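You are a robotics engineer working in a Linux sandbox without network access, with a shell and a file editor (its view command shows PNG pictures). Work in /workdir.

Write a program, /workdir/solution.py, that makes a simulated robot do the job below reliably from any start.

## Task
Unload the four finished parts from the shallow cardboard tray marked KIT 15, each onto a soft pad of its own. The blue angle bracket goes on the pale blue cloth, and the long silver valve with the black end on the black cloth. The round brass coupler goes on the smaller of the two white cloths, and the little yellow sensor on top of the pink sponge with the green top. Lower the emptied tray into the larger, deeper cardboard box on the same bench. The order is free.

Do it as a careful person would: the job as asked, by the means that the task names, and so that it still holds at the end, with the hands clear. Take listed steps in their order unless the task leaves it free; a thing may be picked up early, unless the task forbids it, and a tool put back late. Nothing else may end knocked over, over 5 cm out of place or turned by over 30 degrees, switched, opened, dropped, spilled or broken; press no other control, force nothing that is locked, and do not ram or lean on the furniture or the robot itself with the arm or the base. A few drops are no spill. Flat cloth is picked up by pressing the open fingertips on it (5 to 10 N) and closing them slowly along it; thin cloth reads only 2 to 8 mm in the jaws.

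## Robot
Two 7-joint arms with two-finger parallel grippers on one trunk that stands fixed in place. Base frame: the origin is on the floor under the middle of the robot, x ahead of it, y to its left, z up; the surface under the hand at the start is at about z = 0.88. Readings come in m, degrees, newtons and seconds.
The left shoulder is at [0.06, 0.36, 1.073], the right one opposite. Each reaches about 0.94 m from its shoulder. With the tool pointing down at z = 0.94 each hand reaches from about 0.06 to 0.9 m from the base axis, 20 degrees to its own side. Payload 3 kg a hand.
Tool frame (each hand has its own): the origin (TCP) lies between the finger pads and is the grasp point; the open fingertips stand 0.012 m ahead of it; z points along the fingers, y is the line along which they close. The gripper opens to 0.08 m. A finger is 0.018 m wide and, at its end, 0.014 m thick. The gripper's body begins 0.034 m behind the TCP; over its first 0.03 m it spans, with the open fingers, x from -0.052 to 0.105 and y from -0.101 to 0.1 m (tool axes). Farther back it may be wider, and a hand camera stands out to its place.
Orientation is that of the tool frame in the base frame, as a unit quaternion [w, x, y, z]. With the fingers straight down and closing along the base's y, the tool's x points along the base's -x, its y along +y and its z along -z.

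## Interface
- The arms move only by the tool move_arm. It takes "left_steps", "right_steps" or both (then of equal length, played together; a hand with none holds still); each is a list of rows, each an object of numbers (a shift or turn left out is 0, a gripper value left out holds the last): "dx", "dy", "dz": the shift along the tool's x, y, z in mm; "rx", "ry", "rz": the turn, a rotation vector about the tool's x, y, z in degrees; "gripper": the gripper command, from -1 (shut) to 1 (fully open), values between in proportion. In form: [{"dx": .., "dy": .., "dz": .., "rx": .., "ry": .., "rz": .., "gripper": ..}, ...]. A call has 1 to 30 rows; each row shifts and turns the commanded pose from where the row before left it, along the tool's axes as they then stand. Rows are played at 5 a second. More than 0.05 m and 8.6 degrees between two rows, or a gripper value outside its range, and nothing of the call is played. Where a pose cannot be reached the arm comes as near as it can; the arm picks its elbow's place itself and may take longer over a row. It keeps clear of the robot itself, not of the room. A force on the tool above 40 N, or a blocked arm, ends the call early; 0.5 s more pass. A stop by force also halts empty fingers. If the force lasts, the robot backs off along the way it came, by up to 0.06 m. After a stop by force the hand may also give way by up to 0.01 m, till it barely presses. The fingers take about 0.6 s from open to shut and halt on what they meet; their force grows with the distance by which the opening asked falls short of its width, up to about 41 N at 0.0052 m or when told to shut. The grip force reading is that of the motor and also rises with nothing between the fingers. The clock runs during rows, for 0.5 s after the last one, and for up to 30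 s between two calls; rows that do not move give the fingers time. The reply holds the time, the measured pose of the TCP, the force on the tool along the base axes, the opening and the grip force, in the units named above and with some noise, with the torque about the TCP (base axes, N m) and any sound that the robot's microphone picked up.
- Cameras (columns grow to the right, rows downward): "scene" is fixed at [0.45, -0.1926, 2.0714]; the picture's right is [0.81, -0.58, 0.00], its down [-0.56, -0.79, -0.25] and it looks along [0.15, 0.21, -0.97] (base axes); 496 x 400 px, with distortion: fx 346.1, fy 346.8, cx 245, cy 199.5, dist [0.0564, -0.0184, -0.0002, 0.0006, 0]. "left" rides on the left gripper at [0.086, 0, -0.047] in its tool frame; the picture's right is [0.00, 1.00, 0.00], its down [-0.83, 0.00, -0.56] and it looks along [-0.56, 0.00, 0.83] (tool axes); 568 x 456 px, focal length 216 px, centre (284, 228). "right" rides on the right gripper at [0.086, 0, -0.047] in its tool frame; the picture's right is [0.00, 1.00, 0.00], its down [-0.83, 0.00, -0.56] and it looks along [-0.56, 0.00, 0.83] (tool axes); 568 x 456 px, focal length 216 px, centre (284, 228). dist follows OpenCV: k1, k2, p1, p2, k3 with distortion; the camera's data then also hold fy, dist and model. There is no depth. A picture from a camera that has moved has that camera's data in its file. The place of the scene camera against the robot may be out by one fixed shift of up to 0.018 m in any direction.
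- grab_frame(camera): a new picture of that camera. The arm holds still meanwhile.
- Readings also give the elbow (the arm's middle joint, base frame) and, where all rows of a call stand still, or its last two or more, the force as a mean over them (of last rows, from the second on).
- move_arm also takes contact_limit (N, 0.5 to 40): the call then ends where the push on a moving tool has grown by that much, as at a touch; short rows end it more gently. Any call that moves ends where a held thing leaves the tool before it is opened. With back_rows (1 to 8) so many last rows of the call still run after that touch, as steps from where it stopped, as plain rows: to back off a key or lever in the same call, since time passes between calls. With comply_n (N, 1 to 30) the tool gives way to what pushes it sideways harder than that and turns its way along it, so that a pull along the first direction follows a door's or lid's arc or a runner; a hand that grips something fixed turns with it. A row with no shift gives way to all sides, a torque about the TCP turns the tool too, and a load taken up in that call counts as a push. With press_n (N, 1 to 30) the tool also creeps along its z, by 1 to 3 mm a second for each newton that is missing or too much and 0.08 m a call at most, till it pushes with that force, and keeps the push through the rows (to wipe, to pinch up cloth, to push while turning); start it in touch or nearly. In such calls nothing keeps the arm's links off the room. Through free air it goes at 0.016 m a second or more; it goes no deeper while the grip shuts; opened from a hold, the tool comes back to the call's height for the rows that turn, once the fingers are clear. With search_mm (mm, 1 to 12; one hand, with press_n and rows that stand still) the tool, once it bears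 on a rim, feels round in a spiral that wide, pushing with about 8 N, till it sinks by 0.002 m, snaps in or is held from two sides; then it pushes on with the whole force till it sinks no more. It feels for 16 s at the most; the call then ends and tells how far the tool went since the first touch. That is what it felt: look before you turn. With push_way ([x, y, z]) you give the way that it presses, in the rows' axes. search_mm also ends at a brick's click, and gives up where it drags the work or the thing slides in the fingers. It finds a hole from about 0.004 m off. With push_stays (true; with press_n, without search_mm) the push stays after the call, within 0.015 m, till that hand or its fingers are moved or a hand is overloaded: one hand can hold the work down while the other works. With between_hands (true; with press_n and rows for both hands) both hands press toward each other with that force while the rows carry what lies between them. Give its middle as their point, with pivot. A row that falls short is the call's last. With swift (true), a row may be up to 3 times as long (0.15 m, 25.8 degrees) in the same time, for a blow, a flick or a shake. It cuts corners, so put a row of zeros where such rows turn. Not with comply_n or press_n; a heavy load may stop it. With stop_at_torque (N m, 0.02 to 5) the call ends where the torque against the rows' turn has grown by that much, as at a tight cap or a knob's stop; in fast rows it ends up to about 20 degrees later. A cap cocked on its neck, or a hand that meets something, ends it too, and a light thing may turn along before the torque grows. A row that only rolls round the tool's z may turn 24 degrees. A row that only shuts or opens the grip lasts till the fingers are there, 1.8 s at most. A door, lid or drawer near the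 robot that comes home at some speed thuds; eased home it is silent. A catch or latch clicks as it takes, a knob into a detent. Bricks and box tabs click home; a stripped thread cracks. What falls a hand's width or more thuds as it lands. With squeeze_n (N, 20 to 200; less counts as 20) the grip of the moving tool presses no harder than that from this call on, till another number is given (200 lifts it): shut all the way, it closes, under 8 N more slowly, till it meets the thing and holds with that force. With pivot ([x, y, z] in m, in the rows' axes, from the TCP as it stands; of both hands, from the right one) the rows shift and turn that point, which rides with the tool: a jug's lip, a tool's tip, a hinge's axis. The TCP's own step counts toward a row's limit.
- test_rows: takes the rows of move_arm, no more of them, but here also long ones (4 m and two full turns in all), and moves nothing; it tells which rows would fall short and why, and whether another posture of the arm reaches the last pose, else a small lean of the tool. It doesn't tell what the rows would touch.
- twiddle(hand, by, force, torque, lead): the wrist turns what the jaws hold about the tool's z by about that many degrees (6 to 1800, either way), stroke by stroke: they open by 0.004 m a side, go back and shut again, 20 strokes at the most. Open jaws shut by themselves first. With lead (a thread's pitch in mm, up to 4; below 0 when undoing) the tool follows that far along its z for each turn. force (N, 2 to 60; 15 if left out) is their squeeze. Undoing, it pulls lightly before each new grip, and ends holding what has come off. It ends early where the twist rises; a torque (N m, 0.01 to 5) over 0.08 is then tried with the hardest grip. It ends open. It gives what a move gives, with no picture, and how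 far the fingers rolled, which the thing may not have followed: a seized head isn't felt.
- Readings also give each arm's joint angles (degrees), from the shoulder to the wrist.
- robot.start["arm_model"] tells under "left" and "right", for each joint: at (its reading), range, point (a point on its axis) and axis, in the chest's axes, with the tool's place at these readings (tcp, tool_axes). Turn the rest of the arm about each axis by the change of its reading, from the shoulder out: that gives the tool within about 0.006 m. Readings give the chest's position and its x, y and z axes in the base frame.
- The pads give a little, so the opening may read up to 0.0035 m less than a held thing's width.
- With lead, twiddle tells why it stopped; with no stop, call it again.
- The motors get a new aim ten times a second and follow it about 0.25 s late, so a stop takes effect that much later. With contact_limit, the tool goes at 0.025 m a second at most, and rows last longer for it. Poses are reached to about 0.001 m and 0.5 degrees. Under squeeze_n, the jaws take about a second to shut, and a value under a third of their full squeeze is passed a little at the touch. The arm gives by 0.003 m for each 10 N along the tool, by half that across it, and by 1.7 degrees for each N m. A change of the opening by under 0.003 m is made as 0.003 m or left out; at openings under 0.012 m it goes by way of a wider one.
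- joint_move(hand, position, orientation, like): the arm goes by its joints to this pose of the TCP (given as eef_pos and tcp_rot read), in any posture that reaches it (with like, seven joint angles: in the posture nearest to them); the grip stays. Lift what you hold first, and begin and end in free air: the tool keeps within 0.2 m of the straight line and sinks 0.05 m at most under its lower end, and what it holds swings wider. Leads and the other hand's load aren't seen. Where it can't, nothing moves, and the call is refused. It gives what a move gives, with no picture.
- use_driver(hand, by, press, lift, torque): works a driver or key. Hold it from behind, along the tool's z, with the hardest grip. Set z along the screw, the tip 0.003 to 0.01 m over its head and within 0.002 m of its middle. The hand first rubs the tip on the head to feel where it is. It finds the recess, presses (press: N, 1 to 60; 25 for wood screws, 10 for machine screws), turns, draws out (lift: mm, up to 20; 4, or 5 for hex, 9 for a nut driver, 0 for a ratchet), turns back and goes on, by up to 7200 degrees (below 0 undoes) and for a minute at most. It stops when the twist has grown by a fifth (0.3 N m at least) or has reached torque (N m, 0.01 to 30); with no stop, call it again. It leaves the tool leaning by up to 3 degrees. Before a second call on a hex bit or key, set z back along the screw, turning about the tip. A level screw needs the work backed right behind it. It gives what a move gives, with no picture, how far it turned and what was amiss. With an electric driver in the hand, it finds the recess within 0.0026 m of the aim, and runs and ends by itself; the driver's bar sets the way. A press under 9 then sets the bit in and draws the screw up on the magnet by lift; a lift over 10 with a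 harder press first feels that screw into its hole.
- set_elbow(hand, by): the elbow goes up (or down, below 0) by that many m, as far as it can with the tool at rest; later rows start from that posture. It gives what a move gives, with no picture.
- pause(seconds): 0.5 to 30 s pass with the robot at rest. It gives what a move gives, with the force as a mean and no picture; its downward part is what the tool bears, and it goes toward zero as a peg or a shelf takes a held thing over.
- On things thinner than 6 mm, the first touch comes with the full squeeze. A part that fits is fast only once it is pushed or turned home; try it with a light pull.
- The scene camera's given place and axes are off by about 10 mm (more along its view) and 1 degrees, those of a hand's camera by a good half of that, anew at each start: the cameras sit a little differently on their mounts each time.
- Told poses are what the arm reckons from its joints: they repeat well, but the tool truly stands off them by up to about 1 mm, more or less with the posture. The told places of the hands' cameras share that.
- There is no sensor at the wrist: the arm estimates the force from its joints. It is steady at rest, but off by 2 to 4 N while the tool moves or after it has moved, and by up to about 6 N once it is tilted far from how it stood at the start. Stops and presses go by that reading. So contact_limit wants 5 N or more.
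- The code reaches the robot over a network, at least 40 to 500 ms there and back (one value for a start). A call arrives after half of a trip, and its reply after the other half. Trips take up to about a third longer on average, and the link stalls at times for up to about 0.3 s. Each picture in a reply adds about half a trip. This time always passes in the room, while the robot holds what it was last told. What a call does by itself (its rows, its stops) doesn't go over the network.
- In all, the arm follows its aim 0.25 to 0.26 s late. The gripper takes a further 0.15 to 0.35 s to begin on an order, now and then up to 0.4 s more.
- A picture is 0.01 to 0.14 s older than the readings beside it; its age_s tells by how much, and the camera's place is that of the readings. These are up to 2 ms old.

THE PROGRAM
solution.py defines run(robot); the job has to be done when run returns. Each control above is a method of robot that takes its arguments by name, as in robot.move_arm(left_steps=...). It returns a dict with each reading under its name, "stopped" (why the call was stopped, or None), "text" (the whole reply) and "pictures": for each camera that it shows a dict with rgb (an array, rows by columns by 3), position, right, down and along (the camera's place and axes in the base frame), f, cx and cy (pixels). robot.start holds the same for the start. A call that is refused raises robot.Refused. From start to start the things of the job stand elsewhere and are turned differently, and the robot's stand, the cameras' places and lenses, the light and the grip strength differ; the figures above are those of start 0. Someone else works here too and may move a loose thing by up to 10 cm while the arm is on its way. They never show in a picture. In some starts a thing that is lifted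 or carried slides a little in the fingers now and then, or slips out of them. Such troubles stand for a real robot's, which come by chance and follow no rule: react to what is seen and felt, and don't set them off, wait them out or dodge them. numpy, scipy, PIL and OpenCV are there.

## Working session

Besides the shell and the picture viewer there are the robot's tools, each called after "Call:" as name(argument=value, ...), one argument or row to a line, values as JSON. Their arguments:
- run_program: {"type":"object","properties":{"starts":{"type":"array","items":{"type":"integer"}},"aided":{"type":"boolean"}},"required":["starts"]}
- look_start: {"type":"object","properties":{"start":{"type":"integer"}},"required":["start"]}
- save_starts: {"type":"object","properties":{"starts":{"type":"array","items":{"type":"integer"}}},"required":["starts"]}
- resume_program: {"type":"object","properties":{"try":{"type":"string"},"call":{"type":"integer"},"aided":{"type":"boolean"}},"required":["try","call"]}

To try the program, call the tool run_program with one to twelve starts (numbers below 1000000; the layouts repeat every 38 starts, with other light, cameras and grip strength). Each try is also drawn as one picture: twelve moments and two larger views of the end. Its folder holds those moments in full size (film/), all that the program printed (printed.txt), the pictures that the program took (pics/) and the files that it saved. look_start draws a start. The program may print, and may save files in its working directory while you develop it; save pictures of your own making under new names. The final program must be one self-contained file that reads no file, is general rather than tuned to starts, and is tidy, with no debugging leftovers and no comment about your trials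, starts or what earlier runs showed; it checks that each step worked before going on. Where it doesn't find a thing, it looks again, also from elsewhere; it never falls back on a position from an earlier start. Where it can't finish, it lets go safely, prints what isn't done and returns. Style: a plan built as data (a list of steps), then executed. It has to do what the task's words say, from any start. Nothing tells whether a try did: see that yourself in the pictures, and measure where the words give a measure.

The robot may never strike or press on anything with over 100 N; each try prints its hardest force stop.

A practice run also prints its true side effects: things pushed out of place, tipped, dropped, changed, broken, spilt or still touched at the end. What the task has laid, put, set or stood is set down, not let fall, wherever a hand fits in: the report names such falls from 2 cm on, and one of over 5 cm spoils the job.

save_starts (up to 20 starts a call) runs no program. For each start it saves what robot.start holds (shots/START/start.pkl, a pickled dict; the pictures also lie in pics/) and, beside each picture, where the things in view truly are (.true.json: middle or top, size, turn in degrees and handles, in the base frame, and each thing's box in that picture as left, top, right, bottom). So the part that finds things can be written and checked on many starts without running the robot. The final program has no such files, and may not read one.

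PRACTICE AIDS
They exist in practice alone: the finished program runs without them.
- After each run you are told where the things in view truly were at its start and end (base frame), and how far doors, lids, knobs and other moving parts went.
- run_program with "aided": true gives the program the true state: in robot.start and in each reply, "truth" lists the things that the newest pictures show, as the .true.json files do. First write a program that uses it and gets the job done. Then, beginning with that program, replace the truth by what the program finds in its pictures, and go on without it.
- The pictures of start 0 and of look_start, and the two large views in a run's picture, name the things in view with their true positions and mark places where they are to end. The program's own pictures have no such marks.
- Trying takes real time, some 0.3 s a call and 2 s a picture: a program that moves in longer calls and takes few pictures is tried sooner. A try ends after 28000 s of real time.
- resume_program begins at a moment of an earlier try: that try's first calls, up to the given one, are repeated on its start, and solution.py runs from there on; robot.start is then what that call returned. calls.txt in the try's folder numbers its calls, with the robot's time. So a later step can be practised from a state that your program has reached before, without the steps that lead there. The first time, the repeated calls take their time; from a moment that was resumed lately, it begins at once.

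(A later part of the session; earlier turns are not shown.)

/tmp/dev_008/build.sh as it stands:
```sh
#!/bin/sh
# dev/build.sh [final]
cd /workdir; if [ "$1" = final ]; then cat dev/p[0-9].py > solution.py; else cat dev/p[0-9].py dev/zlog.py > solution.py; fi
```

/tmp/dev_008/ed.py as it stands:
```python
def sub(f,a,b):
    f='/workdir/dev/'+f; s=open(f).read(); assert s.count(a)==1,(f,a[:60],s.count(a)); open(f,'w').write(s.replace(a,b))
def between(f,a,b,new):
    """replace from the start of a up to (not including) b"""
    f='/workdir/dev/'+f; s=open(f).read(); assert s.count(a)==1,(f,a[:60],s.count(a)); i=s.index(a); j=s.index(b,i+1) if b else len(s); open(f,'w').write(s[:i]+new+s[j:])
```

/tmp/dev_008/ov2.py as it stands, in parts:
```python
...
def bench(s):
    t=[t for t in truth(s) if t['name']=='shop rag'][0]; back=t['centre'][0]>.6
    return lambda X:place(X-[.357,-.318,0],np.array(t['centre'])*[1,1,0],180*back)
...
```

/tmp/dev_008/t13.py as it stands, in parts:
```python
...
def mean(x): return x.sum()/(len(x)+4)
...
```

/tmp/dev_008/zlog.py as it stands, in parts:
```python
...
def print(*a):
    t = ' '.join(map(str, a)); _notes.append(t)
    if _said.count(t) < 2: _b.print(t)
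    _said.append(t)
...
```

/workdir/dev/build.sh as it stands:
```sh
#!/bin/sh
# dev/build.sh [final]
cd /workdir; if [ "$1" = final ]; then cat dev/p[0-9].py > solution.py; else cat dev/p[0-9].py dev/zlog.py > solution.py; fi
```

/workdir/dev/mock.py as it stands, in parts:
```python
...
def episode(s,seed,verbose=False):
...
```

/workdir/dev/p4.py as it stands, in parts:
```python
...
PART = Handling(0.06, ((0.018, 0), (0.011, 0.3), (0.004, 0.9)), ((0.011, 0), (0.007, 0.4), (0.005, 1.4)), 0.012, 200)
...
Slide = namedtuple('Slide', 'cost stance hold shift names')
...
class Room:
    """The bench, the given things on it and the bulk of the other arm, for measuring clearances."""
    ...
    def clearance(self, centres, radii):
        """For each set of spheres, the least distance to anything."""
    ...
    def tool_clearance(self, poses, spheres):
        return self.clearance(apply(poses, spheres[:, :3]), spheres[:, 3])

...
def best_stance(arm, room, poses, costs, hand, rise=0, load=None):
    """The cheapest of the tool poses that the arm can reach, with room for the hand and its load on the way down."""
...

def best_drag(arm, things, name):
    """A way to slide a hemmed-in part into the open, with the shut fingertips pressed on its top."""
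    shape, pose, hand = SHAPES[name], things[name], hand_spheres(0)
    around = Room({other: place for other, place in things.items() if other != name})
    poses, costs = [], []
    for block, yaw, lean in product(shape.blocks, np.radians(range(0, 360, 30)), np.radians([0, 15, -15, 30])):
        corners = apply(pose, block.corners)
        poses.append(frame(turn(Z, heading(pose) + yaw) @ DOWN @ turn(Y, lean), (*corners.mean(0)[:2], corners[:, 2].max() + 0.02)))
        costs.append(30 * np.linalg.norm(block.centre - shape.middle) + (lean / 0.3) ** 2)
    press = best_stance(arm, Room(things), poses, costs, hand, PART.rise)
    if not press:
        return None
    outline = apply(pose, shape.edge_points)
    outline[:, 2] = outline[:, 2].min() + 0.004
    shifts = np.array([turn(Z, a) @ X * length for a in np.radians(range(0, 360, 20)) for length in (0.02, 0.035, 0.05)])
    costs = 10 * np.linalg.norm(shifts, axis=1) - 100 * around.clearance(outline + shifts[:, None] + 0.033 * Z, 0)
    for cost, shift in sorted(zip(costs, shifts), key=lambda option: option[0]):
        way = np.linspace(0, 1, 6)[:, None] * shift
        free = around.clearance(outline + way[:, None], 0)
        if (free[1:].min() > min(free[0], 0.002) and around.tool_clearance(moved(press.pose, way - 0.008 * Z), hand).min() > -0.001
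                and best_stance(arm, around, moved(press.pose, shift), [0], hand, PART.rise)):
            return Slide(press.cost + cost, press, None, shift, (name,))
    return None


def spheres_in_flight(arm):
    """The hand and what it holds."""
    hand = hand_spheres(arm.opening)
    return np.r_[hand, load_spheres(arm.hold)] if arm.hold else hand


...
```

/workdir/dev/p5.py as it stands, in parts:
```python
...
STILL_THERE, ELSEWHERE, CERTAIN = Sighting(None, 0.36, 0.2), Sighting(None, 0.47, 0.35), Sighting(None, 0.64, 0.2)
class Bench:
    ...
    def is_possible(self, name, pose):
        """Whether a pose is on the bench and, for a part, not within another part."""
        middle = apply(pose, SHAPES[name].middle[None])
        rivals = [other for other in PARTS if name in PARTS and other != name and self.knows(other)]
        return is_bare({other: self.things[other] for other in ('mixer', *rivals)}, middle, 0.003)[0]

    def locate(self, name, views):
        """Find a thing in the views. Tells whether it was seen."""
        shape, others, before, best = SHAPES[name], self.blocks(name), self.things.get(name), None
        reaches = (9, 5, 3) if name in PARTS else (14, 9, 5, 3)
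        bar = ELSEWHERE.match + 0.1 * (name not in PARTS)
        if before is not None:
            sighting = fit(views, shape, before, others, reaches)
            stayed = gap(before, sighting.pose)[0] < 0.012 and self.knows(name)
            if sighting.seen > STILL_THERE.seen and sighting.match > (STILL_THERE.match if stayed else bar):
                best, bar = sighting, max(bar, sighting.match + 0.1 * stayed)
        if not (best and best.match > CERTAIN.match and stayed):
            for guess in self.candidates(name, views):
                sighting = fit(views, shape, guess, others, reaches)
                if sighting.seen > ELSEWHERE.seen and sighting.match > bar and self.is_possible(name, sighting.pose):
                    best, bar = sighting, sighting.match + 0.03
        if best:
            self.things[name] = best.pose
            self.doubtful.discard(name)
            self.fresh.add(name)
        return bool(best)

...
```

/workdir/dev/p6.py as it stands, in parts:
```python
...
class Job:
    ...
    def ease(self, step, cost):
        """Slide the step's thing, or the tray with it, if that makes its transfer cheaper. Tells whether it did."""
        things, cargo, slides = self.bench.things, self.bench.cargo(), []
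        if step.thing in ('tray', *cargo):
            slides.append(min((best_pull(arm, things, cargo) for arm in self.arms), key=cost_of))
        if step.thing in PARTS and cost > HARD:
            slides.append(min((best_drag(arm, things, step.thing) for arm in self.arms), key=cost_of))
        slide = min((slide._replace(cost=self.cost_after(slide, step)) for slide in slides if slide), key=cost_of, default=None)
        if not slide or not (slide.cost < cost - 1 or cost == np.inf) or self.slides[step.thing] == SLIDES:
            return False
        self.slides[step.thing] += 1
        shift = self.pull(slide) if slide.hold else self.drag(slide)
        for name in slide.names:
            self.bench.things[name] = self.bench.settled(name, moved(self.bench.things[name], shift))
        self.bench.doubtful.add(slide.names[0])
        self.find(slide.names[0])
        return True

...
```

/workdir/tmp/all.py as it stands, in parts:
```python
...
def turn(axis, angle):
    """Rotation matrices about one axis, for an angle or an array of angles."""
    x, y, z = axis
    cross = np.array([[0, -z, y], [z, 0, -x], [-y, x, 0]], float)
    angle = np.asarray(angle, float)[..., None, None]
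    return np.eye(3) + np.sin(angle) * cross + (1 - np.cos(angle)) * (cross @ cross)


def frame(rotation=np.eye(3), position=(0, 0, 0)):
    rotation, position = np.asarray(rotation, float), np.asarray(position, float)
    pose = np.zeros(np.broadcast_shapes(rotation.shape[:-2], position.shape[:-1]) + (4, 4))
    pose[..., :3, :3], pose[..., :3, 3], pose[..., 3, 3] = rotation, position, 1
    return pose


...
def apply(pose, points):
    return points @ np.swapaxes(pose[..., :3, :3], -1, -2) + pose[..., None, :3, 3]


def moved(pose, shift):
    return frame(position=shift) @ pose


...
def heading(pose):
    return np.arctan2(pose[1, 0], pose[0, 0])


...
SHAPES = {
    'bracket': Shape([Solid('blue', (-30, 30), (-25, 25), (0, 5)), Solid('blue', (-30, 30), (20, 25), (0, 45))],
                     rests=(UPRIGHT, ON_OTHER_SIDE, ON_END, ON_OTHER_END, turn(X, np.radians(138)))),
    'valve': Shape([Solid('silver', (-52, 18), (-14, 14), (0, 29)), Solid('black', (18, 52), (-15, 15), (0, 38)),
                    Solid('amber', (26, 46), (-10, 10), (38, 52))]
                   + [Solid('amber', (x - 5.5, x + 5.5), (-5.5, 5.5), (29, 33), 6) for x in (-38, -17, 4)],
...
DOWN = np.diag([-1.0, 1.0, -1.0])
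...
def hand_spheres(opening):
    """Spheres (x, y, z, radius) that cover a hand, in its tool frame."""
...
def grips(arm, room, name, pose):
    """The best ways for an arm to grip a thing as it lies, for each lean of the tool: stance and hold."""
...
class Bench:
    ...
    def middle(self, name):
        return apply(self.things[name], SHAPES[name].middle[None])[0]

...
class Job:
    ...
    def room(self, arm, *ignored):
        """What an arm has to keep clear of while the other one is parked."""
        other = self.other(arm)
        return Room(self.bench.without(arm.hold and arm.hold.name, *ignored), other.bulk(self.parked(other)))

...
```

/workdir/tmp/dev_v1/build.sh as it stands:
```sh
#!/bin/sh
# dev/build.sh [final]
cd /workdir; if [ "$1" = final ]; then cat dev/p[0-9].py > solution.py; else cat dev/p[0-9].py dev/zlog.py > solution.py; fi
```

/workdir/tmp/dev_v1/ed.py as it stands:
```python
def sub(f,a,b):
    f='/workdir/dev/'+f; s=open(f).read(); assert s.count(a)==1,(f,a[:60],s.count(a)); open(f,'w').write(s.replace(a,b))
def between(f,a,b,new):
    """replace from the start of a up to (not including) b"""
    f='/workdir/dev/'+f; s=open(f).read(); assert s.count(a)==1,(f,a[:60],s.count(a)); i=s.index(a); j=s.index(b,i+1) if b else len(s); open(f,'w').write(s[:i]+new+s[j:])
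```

```bash
cd /workdir && pkill xargs; pkill -f mock.py; cat > dev/t15.py <<'E'
import sys; sys.path.insert(0,'/workdir/dev')
from mock import *
job,W=episode(19,1,True)
M=W.things['mixer']
for n,p in W.things.items(): print(n,np.round(W.middle(n),3),np.round(apply(np.linalg.inv(M),W.middle(n)[None])[0],3),np.round(p[2,:3],2),round(np.degrees(heading(p))))
import pickle; pickle.dump(W.things,open('/workdir/tmp/w19.pkl','wb'))
for a in job.arms:
    g=grips(a,job.room(a),'sensor',job.bench.things['sensor']); print(a.side,len(g),[round(x[0].cost,1) for x in g][:8])
E
OMP_NUM_THREADS=1 timeout 500 python dev/t15.py; cat dev/t7.py | head -50
```

```text
19:1 | FAIL | n81 cpu38 z1.12 |  | [bracket l c2.1 lean 12 yaw 180 q3=  0 w60 o74 z38 cl5.6] | [valve r c3.7 lean 20 yaw  93 q3=  0 w30 o44 z33 cl2.2] | <coupler moved [0.02 0.04]> | [coupler l c1.4 lean 30 yaw-148 q3=  0 w25 o47 z28 cl6.3] | the coupler lies differently now | [coupler l c1.5 lean 32 yaw-163 q3=  0 w25 o47 z28 cl7.2] | [sensor l c3.2 lean  0 yaw -88 q3=  0 w26 o36 z22 cl2.5] | the sensor slipped out of the fingers | <drag sensor> | there is no way to carry the sensor to the sponge | [tray l c0.2 lean  0 yaw-179 q3=  0 w4 o18 z39 cl8.0] | NOT done: sensor to the sponge
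bracket [0.898 0.211 0.902] [-0.238  0.439  0.022] [0. 0. 1.] 70
valve [ 0.867 -0.091  0.906] [-0.207  0.741  0.026] [0. 0. 1.] -156
coupler [0.932 0.459 0.901] [-0.272  0.191  0.021] [0. 0. 1.] -74
small white cloth [0.943 0.468 0.881] [-0.283  0.182  0.001] [0. 0. 1.] 93
sensor [0.42  0.362 0.891] [0.24  0.288 0.011] [0. 0. 1.] -111
sponge [0.419 0.485 0.896] [0.241 0.165 0.016] [-0.  0.  1.] -151
tray [ 0.589 -0.236  0.906] [0.071 0.886 0.026] [0. 0. 1.] -70
box [ 0.586 -0.224  0.925] [0.074 0.874 0.045] [0. 0. 1.] 110
mixer [0.648 0.65  1.008] [0.012 0.    0.128] [0. 0. 1.] 180
blue cloth [0.9  0.21 0.88] [-0.24  0.44  0.  ] [-0.  0.  1.] -92
black cloth [ 0.9  -0.06  0.88] [-0.24  0.71  0.  ] [-0.  0.  1.] -95
large white cloth [ 0.9  -0.33  0.88] [-0.24  0.98  0.  ] [0. 0. 1.] -178
left 0 []
right 0 []
import sys; sys.path.insert(0,'/workdir/dev')
from t3 import *
class R:
    class Refused(Exception): pass
def layout(s):
    T=U.true_things(U.truth(s))
    if s==7: T['sponge']=frame(turn(Z,.7),(0.339,0.242,.88))
    if 'mixer' not in T:
        p=T['small white cloth'][:3,3]; T['mixer']=frame(turn(Z,np.pi),(p[0]-.283,p[1]+.182,.88))
    for n,y,a in(('blue cloth',.44,-.03),('black cloth',.71,-.09),('large white cloth',.98,.04),('small white cloth',.182,.05)):
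        T.setdefault(n,T['mixer']@frame(turn(Z,a),(-.283 if 'small' in n else -.24,y,0)))
    for n,(x,y) in dict(bracket=(-.059,.037),coupler=(.051,.034),sensor=(-.054,-.038),valve=(.056,-.041)).items():
        T.setdefault(n,T['tray']@frame(position=(x,y,.004)))
    return T
def desc(st):
    p=st.pose; return '%s c%.1f lean%3.0f yaw%4.0f q3=%3.0f'%(st.arm.side[0],st.cost,np.degrees(np.arccos(min(1,-p[2,2]))),np.degrees(np.arctan2(-p[0,1],p[1,1])),np.degrees(st.above[2]))
def simulate(s,T=None):
    r=R(); r.start=U.load(s); job=Job(r); job.bench.things=T or layout(s); vias=[]
    def swing(arm):
        def f(q): arm.joints=q; arm.pose=arm.tool_at(q); vias.append(q)
        return f
    for a in job.arms: a.swing=swing(a)
    print('start',s,'tray',job.bench.things['tray'][:2,3],'mixer',job.bench.things['mixer'][:2,3])
    for step in PLAN:
      for k in range(3):
        t=time.process_time()
        try:
            cost,grip,hold=job.best_transfer(*step)
            if cost>AWKWARD and k==0:
                cargo=job.bench.cargo(); c,g,h,end=min((best_pull(a,job.bench.things,cargo) for a in job.arms),key=lambda p:p[0])
                if g:
                    sh=end[:3,3]-g.pose[:3,3]; print('   pull for',step.thing,'cost %.1f'%cost,desc(g),sh[:2])
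                    for n in('tray',*cargo): job.bench.things[n]=frame(position=sh)@job.bench.things[n]
                    continue
            if not grip: print('   ',step.thing,'NO PLAN'); break
            arm=grip.arm; vias.clear(); job.approach(grip); n1=len(vias); arm.opening=hold.width; arm.hold=hold; vias.clear()
            st=set_down(arm,job.room(arm),hold,job.landings(hold,step.goal))
            if not st: print('   ',step.thing,'NO SETDOWN with other arm'); arm.hold=None; break
            job.travel(arm,lookout(arm,job.room(arm),st)); job.travel(arm,st.above); p=st.pose@hold.inside; job.bench.things[step.thing]=job.bench.settled(step.thing,p); arm.hold=None; arm.opening=hold.opening
            print('   %-8s %.1f | %s | %s | off %2.0f tilt %.0f vias %d %d zmax %.2f cpu %.1f'%(step.thing,cost,desc(grip),desc(st),1000*np.linalg.norm((job.bench.middle(step.thing)-job.bench.middle(step.goal))[:2]),np.degrees(np.arccos(min(1,p[2,2]))),n1,len(vias),max(arm.tool_at(q)[2,3] for q in vias),time.process_time()-t),'' if job.bench.holds(step) else 'NOT HOLDING')
        except Trouble as e:
            print('   ',step.thing,'TROUBLE',e)
            for a in job.arms: a.hold=None
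        break
    print('    park',[job.parking[a].pose[:2,3] for a in job.arms if a in job.parking])
if __name__=='__main__':
    for s in map(int,sys.argv[1:]): simulate(s)
```

```bash
cd /workdir && cat > /tmp/e1.py <<'E'
import sys; sys.path.insert(0,'/workdir/dev')
from ed import *
between('p4.py','def best_drag(arm, things, name):','def spheres_in_flight','''def best_press(arm, things, name):
    """A stance from which the shut fingertips come down on the top of a part."""
    shape, pose, poses, costs = SHAPES[name], things[name], [], []
    for block, yaw, lean in product(shape.blocks, np.radians(range(0, 360, 30)), np.radians([0, 15, -15, 30])):
        corners = apply(pose, block.corners)
        poses.append(frame(turn(Z, heading(pose) + yaw) @ DOWN @ turn(Y, lean),
                           (*corners.mean(0)[:2], corners[:, 2].max() + 0.02)))
        costs.append(30 * np.linalg.norm(block.centre - shape.middle) + (lean / 0.3) ** 2)
    return best_stance(arm, Room(things), poses, costs, hand_spheres(0), PART.rise)


def drags(press, things, name):
    """Ways to slide a hemmed-in part under the fingertips, one to each side, those into the open first."""
    around, hand = Room({other: place for other, place in things.items() if other != name}), hand_spheres(0)
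    outline = apply(things[name], SHAPES[name].edge_points)
    outline[:, 2] = outline[:, 2].min() + 0.004

    def crowding(shift):
        return -sum(around.clearance(outline + shift + height * Z, 0) for height in (0.033, 0.1))

    def is_free(shift):
        way = np.linspace(0, 1, 6)[:, None] * shift
        free = around.clearance(outline + way[:, None], 0)
        return (free[1:].min() > min(free[0], 0.002)
                and around.tool_clearance(moved(press.pose, way - 0.008 * Z), hand).min() > -0.001
                and best_stance(press.arm, around, moved(press.pose, shift), [0], hand, PART.rise))

    slides = []
    for angles in np.radians(range(0, 360, 20)).reshape(-1, 3):
        shifts = sorted((turn(Z, angle) @ X * length for angle in angles for length in (0.05, 0.035, 0.02)), key=crowding)
        shift = next(filter(is_free, shifts), None)
        slides += [] if shift is None else [Slide(crowding(shift), press, None, shift, (name,))]
    return sorted(slides, key=cost_of)


''')
sub('p6.py','''            slides.append(min((best_drag(arm, things, step.thing) for arm in self.arms), key=cost_of))
''','''            press = min((best_press(arm, things, step.thing) for arm in self.arms), key=cost_of)
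            slides += drags(press, things, step.thing) if press else []
''')
# a part is not believed to have tipped over on a narrow margin
sub('p5.py','''                if sighting.seen > ELSEWHERE.seen and sighting.match > bar and self.is_possible(name, sighting.pose):
                    best, bar = sighting, sighting.match + 0.03
''','''                match = sighting.match - TIPPED * (guess[2, 2] < 0.9)
                if sighting.seen > ELSEWHERE.seen and match > bar and self.is_possible(name, sighting.pose):
                    best, bar = sighting, match + 0.03
''')
E
python /tmp/e1.py; cat dev/t14.py; cat dev/data.py; cat dev/lib.py
```

```text
"""refit the collected true/false poses with the present code and report"""
import sys; sys.path.insert(0,'/workdir/dev')
from t13 import *
from t9 import *
import t11
if __name__=='__main__':
    names=sys.argv[1:] or SEARCH_ORDER; rng=np.random.default_rng(0)
    for run in sorted({r['run'] for r in t11.R}):
        D={d[0]:d for d in dataset(run)}
        for r in t11.R:
            if r['run']==run and r['n'] in names:
                _,v,rgb,T,raw,now=D[r['i']]; b=bench_of(T,raw)
                if r['lab']!=1 and r['old']<.27: r['new']=0; continue
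                s=fit([v],SHAPES[r['n']],r['pose'],b.blocks(r['n']),(5,3)); r['new']=s.match; r['seen']=s.seen; r['pose']=s.pose; r['e']=np.linalg.norm((s.pose-T[r['n']])[:2,3])*1000
    report('new',lambda r:r['new'],names)
    for n in names:
        e=[r['e'] for r in t11.R if r['n']==n and r['lab']==1 and r['seen']>.35]; w=[r['new'] for r in t11.R if r['n']==n and r['lab']==2] or [0]
        print(n,'err',np.percentile(e,[50,90,100]).round(1),'wrong rest',np.percentile(w,[90,100]).round(2))
    pickle.dump(t11.R,open('/workdir/tmp/R.pkl','wb'))
"""dataset: calibrated views with the truth at their time"""
import sys,os; sys.path.insert(0,'/workdir/dev')
from t3 import *
class Replay:
    class Refused(Exception): pass
    def __init__(s,L): s.L=L; s.start=L[0][2]; s.i=0
    def __getattr__(s,name):
        def call(**k):
            s.i+=1; n,_,r=s.L[s.i]
            if n!=name: raise StopIteration(f'{s.i} {n} {name}')
            return r
        return call
def dataset(run):
    """[(call, view, rgb, truth poses, raw truth by name)]; cameras calibrated against the truth"""
    L=U.runlog('/workdir/runs/'+run); cams={h:Camera() for h in('left','right')}; op={}; D=[]; T={}; raw={}
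    base=U.log_truth(L[:8]); T=dict(base)
    for i,(n,k,r) in enumerate(L):
        for h in cams: op[h]=r.get(h+'_opening',op.get(h))
        if not r.get('pictures'): continue
        ts=r.get('truth',[]); now=U.true_things(ts)
        for t in ts:
            if t['name'] in U.NAMES: raw[U.NAMES[t['name']]]=t
            if t['name']=='test square' and 'mixer' in base:
                p=U.true_things([t,dict(name='mixer hood',pivot=apply(base['mixer'],np.array([[.12,0,0]]))[0],centre=base['mixer'][:3,3])]); p.pop('mixer'); now.update(p)
        T={**T,**now}
        for h in cams:
            if h in r['pictures']: D.append((i,View(r['pictures'][h],cams[h],op[h]),r['pictures'][h]['rgb'],dict(T),dict(raw),set(now)))
    f=f'/workdir/tmp/cal_{run}.pkl'
    if os.path.exists(f):
        for c,(o,g) in zip(cams.values(),pickle.load(open(f,'rb'))): c.offset,c.grey=o,g
    else:
        V=[d[1] for d in D if d[0]<8]
        for c in cams.values():
            vs=[v for v in V if v.camera is c]; c.balance(vs); align_on_pads(c,vs)
        th={n:p for n,p in base.items() if n in SEARCH_ORDER[:5]}
        blocks=lambda name:[(p,b) for n,p in base.items() if n!=name and 'cloth' not in n for b in SHAPES[n].blocks]
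        calibrate(list(cams.values()),V,{},None); calibrate(list(cams.values()),V,th,blocks)
        pickle.dump([(c.offset,c.grey) for c in cams.values()],open(f,'wb'))
    return D
def zoom(v,rgb,name,pose,size=420,gain=1.4,lines=True,marks=None):
    P=v.project(apply(pose,SHAPES[name].corners)); c=(P.min(0)+P.max(0))/2; r=min(np.ptp(P,axis=0).max()*.62+6,330); k=size/2/r
    M=np.array([[k,0,size/2-k*c[0]],[0,k,size/2-k*c[1]]]); im=cv2.warpAffine(np.clip(rgb[...,::-1]*gain,0,255).astype(np.uint8),M,(size,size),flags=cv2.INTER_CUBIC)
    class W:
        pose=staticmethod(v.pose); project=staticmethod(lambda X:(v.project(X)-c)*k+size/2)
    if lines:
        for so in SHAPES[name].solids: draw(im,W,apply(pose,so.corners))
    if marks is not None:
        for p,t,f in zip(W.project(marks.points),(marks.targets-c)*k+size/2,marks.found):
            cv2.circle(im,tuple(np.int32(p)),2,(0,255,0) if f else (0,0,255),-1)
            if f: cv2.line(im,tuple(np.int32(p)),tuple(np.int32(t)),(255,255,0),1)
    return im
def sheet(ims,n=4,f='/workdir/tmp/a.png'):
    ims=list(ims)
    while len(ims)%n: ims.append(ims[0]*0)
    cv2.imwrite(f,np.vstack([np.hstack(ims[i:i+n]) for i in range(0,len(ims),n)]))
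import glob
exec(compile(''.join(open(f).read() for f in sorted(glob.glob('/workdir/dev/p[0-9].py'))),'/workdir/tmp/all.py','exec'))
open('/workdir/tmp/all.py','w').write(''.join(open(f).read() for f in sorted(glob.glob('/workdir/dev/p[0-9].py'))))
np.set_printoptions(suppress=True,linewidth=200,precision=3)
```

```bash
cd /workdir && cat > /tmp/e1.py <<'E'
import sys; sys.path.insert(0,'/workdir/dev')
from ed import *
sub('p5.py','''                match = sighting.match - TIPPED * (guess[2, 2] < 0.9)
                if sighting.seen > ELSEWHERE.seen and match > bar and self.is_possible(name, sighting.pose):
                    best, bar = sighting, match + 0.03
''','''                handicap = 0.06 if best and best.pose[2, 2] > 0.9 > guess[2, 2] else 0
                if sighting.seen > ELSEWHERE.seen and sighting.match > bar + handicap and self.is_possible(name, sighting.pose):
                    best, bar = sighting, sighting.match + 0.03
''')
E
python /tmp/e1.py; OMP_NUM_THREADS=1 timeout 550 python dev/mock.py 19:1 21:2 > tmp/m1.txt & OMP_NUM_THREADS=1 timeout 550 python dev/mock.py 21:1 3:1; wait; cat tmp/m1.txt
```

```text
21:1 | ok | n76 cpu23 z1.11 |  | the bracket slipped out of the fingers | <black cloth moved [-0.03  0.03]>
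3:1 | ok | n86 cpu61 z1.13 | (np.float64(0.002), 'swing') | the valve slipped out of the fingers | the valve lies differently now | the right arm has no clear way | <small white cloth moved [ 0.01 -0.05]> | the coupler slipped out of the fingers
19:1 | ok | n79 cpu29 z1.12 |  | <coupler moved [0.02 0.04]> | the coupler lies differently now | the sensor slipped out of the fingers | <drag sensor>
21:2 | ok | n70 cpu28 z1.11 |  | <valve moved [0.03 0.08]> | the valve lies differently now | <drag valve>
```

```bash
cd /workdir && python dev/tr.py 010_start0 | tail -n 32; cat runs/010_start0/calls.txt | tail -n 14
```

```text
96 m l 192 0.613 0.023 0.920 o3.6 take_hold/set_fingers 
97 m l 194 0.613 0.022 1.039 o3.6  
98 j l 197 0.782 0.459 1.110 o3.6 try_landing 
99 pic l "
      -> tray(0.856,0.500)e2
100 j l 199 0.706 0.415 1.059 o3.6 " 
101 m l 200 0.705 0.418 1.046 o3.6 try_landing/lower 
102 m l 204 0.704 0.417 0.953 o3.6 " 
103 m l 206 0.706 0.418 0.940 o3.6 " 
104 m l 207 0.706 0.418 0.939 o17.7 release/set_fingers 
105 m l 209 0.707 0.418 1.040 o17.7 release 
106 pic l 
107 j l 212 0.747 0.414 1.206 o17.7 inspect/look_at 
108 m l 214 0.747 0.414 1.206 o80.1 inspect/look_at/set_fingers 
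109 pic l inspect/look_at
110 j l 218 0.749 0.050 1.117 o80.1 " 
111 pic l "
112 j l 222 0.360 0.499 1.210 o80.1 inspect/look_at/park 
113 j r 224 0.385 -0.268 1.093 o48.0 inspect/look_at 
114 m r 225 0.385 -0.269 1.093 o80.1 inspect/look_at/set_fingers 
115 pic r inspect/look_at
      -> coupler(0.356,-0.316)e1
116 j r 232 0.350 0.211 1.128 o80.1 " 
117 pic r "
118 j r 235 0.357 -0.035 1.128 o80.1 " 
119 pic r "
120 j r 238 0.360 -0.500 1.210 o80.1 withdraw/park 
      !! done: bracket to the blue cloth
      !! done: valve to the black cloth
      !! done: coupler to the small white cloth
      !! done: sensor to the sponge
      !! done: tray to the box
107 212.0 s joint_move
108 213.6 s move_arm
109 213.8 s grab_frame
110 217.8 s joint_move
111 218.0 s grab_frame
112 222.1 s joint_move
113 224.1 s joint_move
114 225.3 s move_arm
115 225.5 s grab_frame
116 232.2 s joint_move
117 232.3 s grab_frame
118 234.9 s joint_move
119 235.1 s grab_frame
120 238.3 s joint_move
```

```bash
cd /workdir && cat dev/util.py; cat dev/sheet.py; ls runs/009_start27 runs/009_start27/*
```

```text
import pickle,json,numpy as np,cv2
from scipy.spatial.transform import Rotation as Rot
def load(s): return pickle.load(open(f'/workdir/shots/{s}/start.pkl','rb'))
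def truth(s):
    T={}
    for c in ['scene','left','right']:
        for t in json.load(open(f'/workdir/shots/{s}/pics/000_{c}.true.json'))['things']:
            T[(t['name'],tuple(t['centre']))]=t
    return list(T.values())
def q2R(q): return Rot.from_quat([q[1],q[2],q[3],q[0]]).as_matrix()
def crop(rgb,x0,y0,x1,y1,k=5,gain=1.0,grid=10):
    im=np.clip(rgb[y0:y1,x0:x1,::-1].astype(float)*gain,0,255).astype(np.uint8)
    im=cv2.resize(im,None,fx=k,fy=k,interpolation=cv2.INTER_CUBIC)
    if grid:
      for x in range((x0//grid+1)*grid,x1,grid):
        X=int((x-x0+.5)*k); cv2.line(im,(X,0),(X,6),(0,255,255),1)
        if x%(2*grid)==0: cv2.putText(im,str(x),(X-12,18),0,0.4,(0,255,255),1)
      for y in range((y0//grid+1)*grid,y1,grid):
        Y=int((y-y0+.5)*k); cv2.line(im,(0,Y),(6,Y),(0,255,255),1); cv2.putText(im,str(y),(8,Y+4),0,0.4,(0,255,255),1)
    return im
from scipy.optimize import least_squares
def camR(p): return np.stack([p['right'],p['down'],p['along']],1)
def proj(p,P,e=np.zeros(6)):
    R=camR(p); c=np.array(p['position'])+R@e[:3]; R=R@Rot.from_rotvec(e[3:]).as_matrix()
    q=(np.asarray(P,float)-c)@R; x=q[...,:2]/q[...,2:]
    if 'dist' in p:
        k1,k2,p1,p2,k3=p['dist']; r2=(x**2).sum(-1,keepdims=True); a,b=x[...,:1],x[...,1:]
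        x=x*(1+k1*r2+k2*r2**2+k3*r2**3)+np.concatenate([2*p1*a*b+p2*(r2+2*a*a),p1*(r2+2*b*b)+2*p2*a*b],-1)
    return x*[p['f'],p.get('fy',p['f'])]+[p['cx'],p['cy']]
def corners(t):
    if 'size' in t:
        g=np.array([[a,b,c] for a in(-.5,.5) for b in(-.5,.5) for c in(-.5,.5)])*t['size']
        P=g@Rot.from_euler('z',t['yaw'],degrees=True).as_matrix().T+t['centre']
        P[:,2]=np.where(g[:,2]<0,*t['foot_top_z']); return P
    return np.array(t['corners'])
def truecam(p,things):
    H,W=p['rgb'].shape[:2]
    ts=[t for t in things if t['name'] in('test square','kit box','shipping box','angle bracket','solenoid valve','proximity sensor','air coupler') and 'box' in t]
    def res(e):
        r=[]
        for t in ts:
            u=proj(p,corners(t),e); b=np.array(t['box'],float)
            m=np.r_[u.min(0),u.max(0)]; ok=(b>1)&(b<[W-1,H-1,W-1,H-1])
            w=1 if t['name'] in('test square','kit box','shipping box') else 0.3
            r+=list(w*(m-b)[ok])
        return np.r_[r,e[:3]/0.03,e[3:]/0.03]
    s=least_squares(res,np.zeros(6),loss='soft_l1',f_scale=0.5,x_scale=0.01)
    return s.x,s.fun[:-6]
from scipy.ndimage import map_coordinates
def edgecam(p,things,e0=np.zeros(6),ranges=(14,9,6,4,3,2)):
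    H,W=p['rgb'].shape[:2]
    A=[];B=[];K=[]
    for t in things:
        if t['name']=='test square': C=np.array(t['corners'])+[0,0,.0005]; k=0
        elif t['name'] in('kit box','shipping box'):
            c=corners(t); C=c[[1,3,7,5]]; k=1
        else: continue
        ctr=C.mean(0)
        for i in range(4):
            a,b=C[i],C[(i+1)%4]; n=(a+b)/2-ctr; n/=np.linalg.norm(n)
            low=k==1 and n@(np.array(p['position'])-a)>0
            if low and n@(np.array(p['position'])-a)<0.03: continue
            for s in np.linspace(.08,.92,12):
                x=a+s*(b-a)
                if low: x[2]=0.88
                A.append(x);B.append(x+n*0.002);K.append((b-a)*0.01)
    A,B,K=map(np.array,(A,B,K))
    im=cv2.GaussianBlur(np.log(p['rgb'].astype(np.float32)+12),(0,0),0.8)
    F=np.dstack([im.mean(2)*0.7,(im[...,0]-im[...,2])*1.5])
    e=e0.copy()
    for L in ranges:
        u=proj(p,A,e); t=proj(p,A+K,e)-u; t/=np.linalg.norm(t,axis=1)[:,None]; n=np.c_[t[:,1],-t[:,0]]
        ok=((A-p['position'])@p['along']>0.05)&(u[:,0]>3)&(u[:,0]<W-4)&(u[:,1]>3)&(u[:,1]<(H-4 if 'dist' in p else 285))
        s=np.arange(-L-1,L+1.01,.25); S=u[:,None]+s[None,:,None]*n[:,None]
        v=np.stack([sum(map_coordinates(F[...,c],[S[...,1]+o*t[:,None,1],S[...,0]+o*t[:,None,0]],order=1,mode='nearest') for o in(-2,0,2))/3 for c in range(2)],-1)
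        g=np.linalg.norm(v[:,8:]-v[:,:-8],axis=-1); j=g.argmax(1); d=s[4:-4][j]; ok&=(g.max(1)>0.06)&(abs(d)<L)
        tg=u+d[:,None]*n
        f=lambda e:np.r_[((proj(p,A[ok],e)-tg[ok])*n[ok]).sum(1),e[:3]/0.008,e[3:]/0.008]
        r=least_squares(f,e,loss='cauchy',f_scale=max(.5,L/5),x_scale=0.01); e=r.x
    return e,r.fun[:-6]
def box(x0,x1,y0,y1,z0,z1): return np.array([[x,y,z] for z in(z0,z1) for x,y in((x0,y0),(x1,y0),(x1,y1),(x0,y1))],float)
def prism(cx,cy,r,z0,z1,n=12): 
    a=np.arange(n)*2*np.pi/n; return np.array([[cx+r*np.cos(t),cy+r*np.sin(t),z] for z in(z0,z1) for t in a])
def wire(im,p,P,e,o=(0,0),k=1,col=(0,255,0)):
    n=len(P)//2
    for i in range(n):
        for a,b in((i,(i+1)%n),(n+i,n+(i+1)%n))+(((i,i+n),) if n<7 else ()):
            X=P[a]+np.linspace(0,1,25)[:,None]*(P[b]-P[a]); X=X[(X-p['position'])@p['along']>0.03]
            if len(X)>1: cv2.polylines(im,[(((proj(p,X,e)-o+.5)*k-.5)*16).clip(-1e6,1e6).astype(np.int32)],False,col,1,cv2.LINE_AA,4)
def place(P,c,yaw): return P@Rot.from_euler('z',yaw,degrees=True).as_matrix().T+c

NAMES={'angle bracket':'bracket','solenoid valve':'valve','air coupler':'coupler','proximity sensor':'sensor','kit box':'tray','shipping box':'box','scouring sponge':'sponge','shop rag':'small white cloth'}
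def T4(R,p):
    T=np.eye(4); T[:3,:3]=R; T[:3,3]=p; return T
def Rz(a): return Rot.from_euler('z',a,degrees=True).as_matrix()
def true_things(ts):
    out={}; sq=[]
    for t in ts:
        n=NAMES.get(t['name'])
        if n and 'yaw' in t: out[n]=T4(Rz(t['yaw']),[*t['centre'][:2],t['foot_top_z'][0]])
        elif 'corners' in t and (n or t['name']=='test square'):
            c=np.array(t['corners']); e=[c[1]-c[0]+c[2]-c[3],c[2]-c[1]+c[3]-c[0]]; d=max(e,key=lambda v:np.hypot(*v[:2]))
            T=T4(Rz(np.degrees(np.arctan2(d[1],d[0]))),[*t['centre'][:2],0.88])
            if n: out[n]=T
            else: sq.append(T)
    mix=None
    for t in ts:
        if t['name']=='mixer hood':
            p=np.array(t['pivot']); back=p[0]<t['centre'][0]; mix=T4(Rz(180*back),[p[0]+(0.12 if back else -0.12),p[1],0.88])
    if mix is None and sq:
        return out
    if mix is not None:
        out['mixer']=mix
        for T in sq:
            y=(np.linalg.inv(mix)@T)[1,3]; out[['blue cloth','black cloth','large white cloth'][int(np.argmin(abs(np.array([.44,.71,.98])-y)))]]=T
    return out
def runlog(path): return pickle.load(open(path+'/log.pkl','rb'))
def log_truth(L):
    T={}
    for _,_,r in L[::-1]:
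        for t in r.get('truth',[]): T[(t['name'],tuple(np.round(t['centre'],1)) if t['name']=='test square' else 0)]=t
    return true_things(list(T.values()))
"""python dev/sheet.py RUN i j k ... : contact sheet of pictures by call number"""
import sys; sys.path.insert(0,'/workdir/dev')
import util as U, numpy as np, cv2
L=U.runlog('/workdir/runs/'+sys.argv[1]); ims=[]
for i in map(int,sys.argv[2:]):
    p=list(L[i][2]['pictures'].values())[-1]; im=np.clip(p['rgb'][...,::-1]*1.25,0,255).astype(np.uint8).copy(); cv2.putText(im,str(i),(5,20),0,.7,(0,255,255),2); ims.append(im[:400])
while len(ims)%3: ims.append(ims[0]*0)
cv2.imwrite('/workdir/tmp/a.png',np.vstack([np.hstack(ims[i:i+3]) for i in range(0,len(ims),3)]))
runs/009_start27/calls.txt
runs/009_start27/film.png
runs/009_start27/printed.txt
runs/009_start27/solution.py

runs/009_start27:
calls.txt
film
film.png
pics
printed.txt
solution.py

runs/009_start27/film:
00_0s.png
01_24s.png
02_35s.png
03_46s.png
04_60s.png
05_72s.png
06_78s.png
07_90s.png
08_101s.png
09_113s.png
10_126s.png
11_136s.png

runs/009_start27/pics:
086_left.json
086_left.png
091_left.json
091_left.png
093_left.json
093_left.png
096_left.json
096_left.png
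098_left.json
098_left.png
```

```bash
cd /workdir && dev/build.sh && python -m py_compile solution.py
```

```text
(no output)
```

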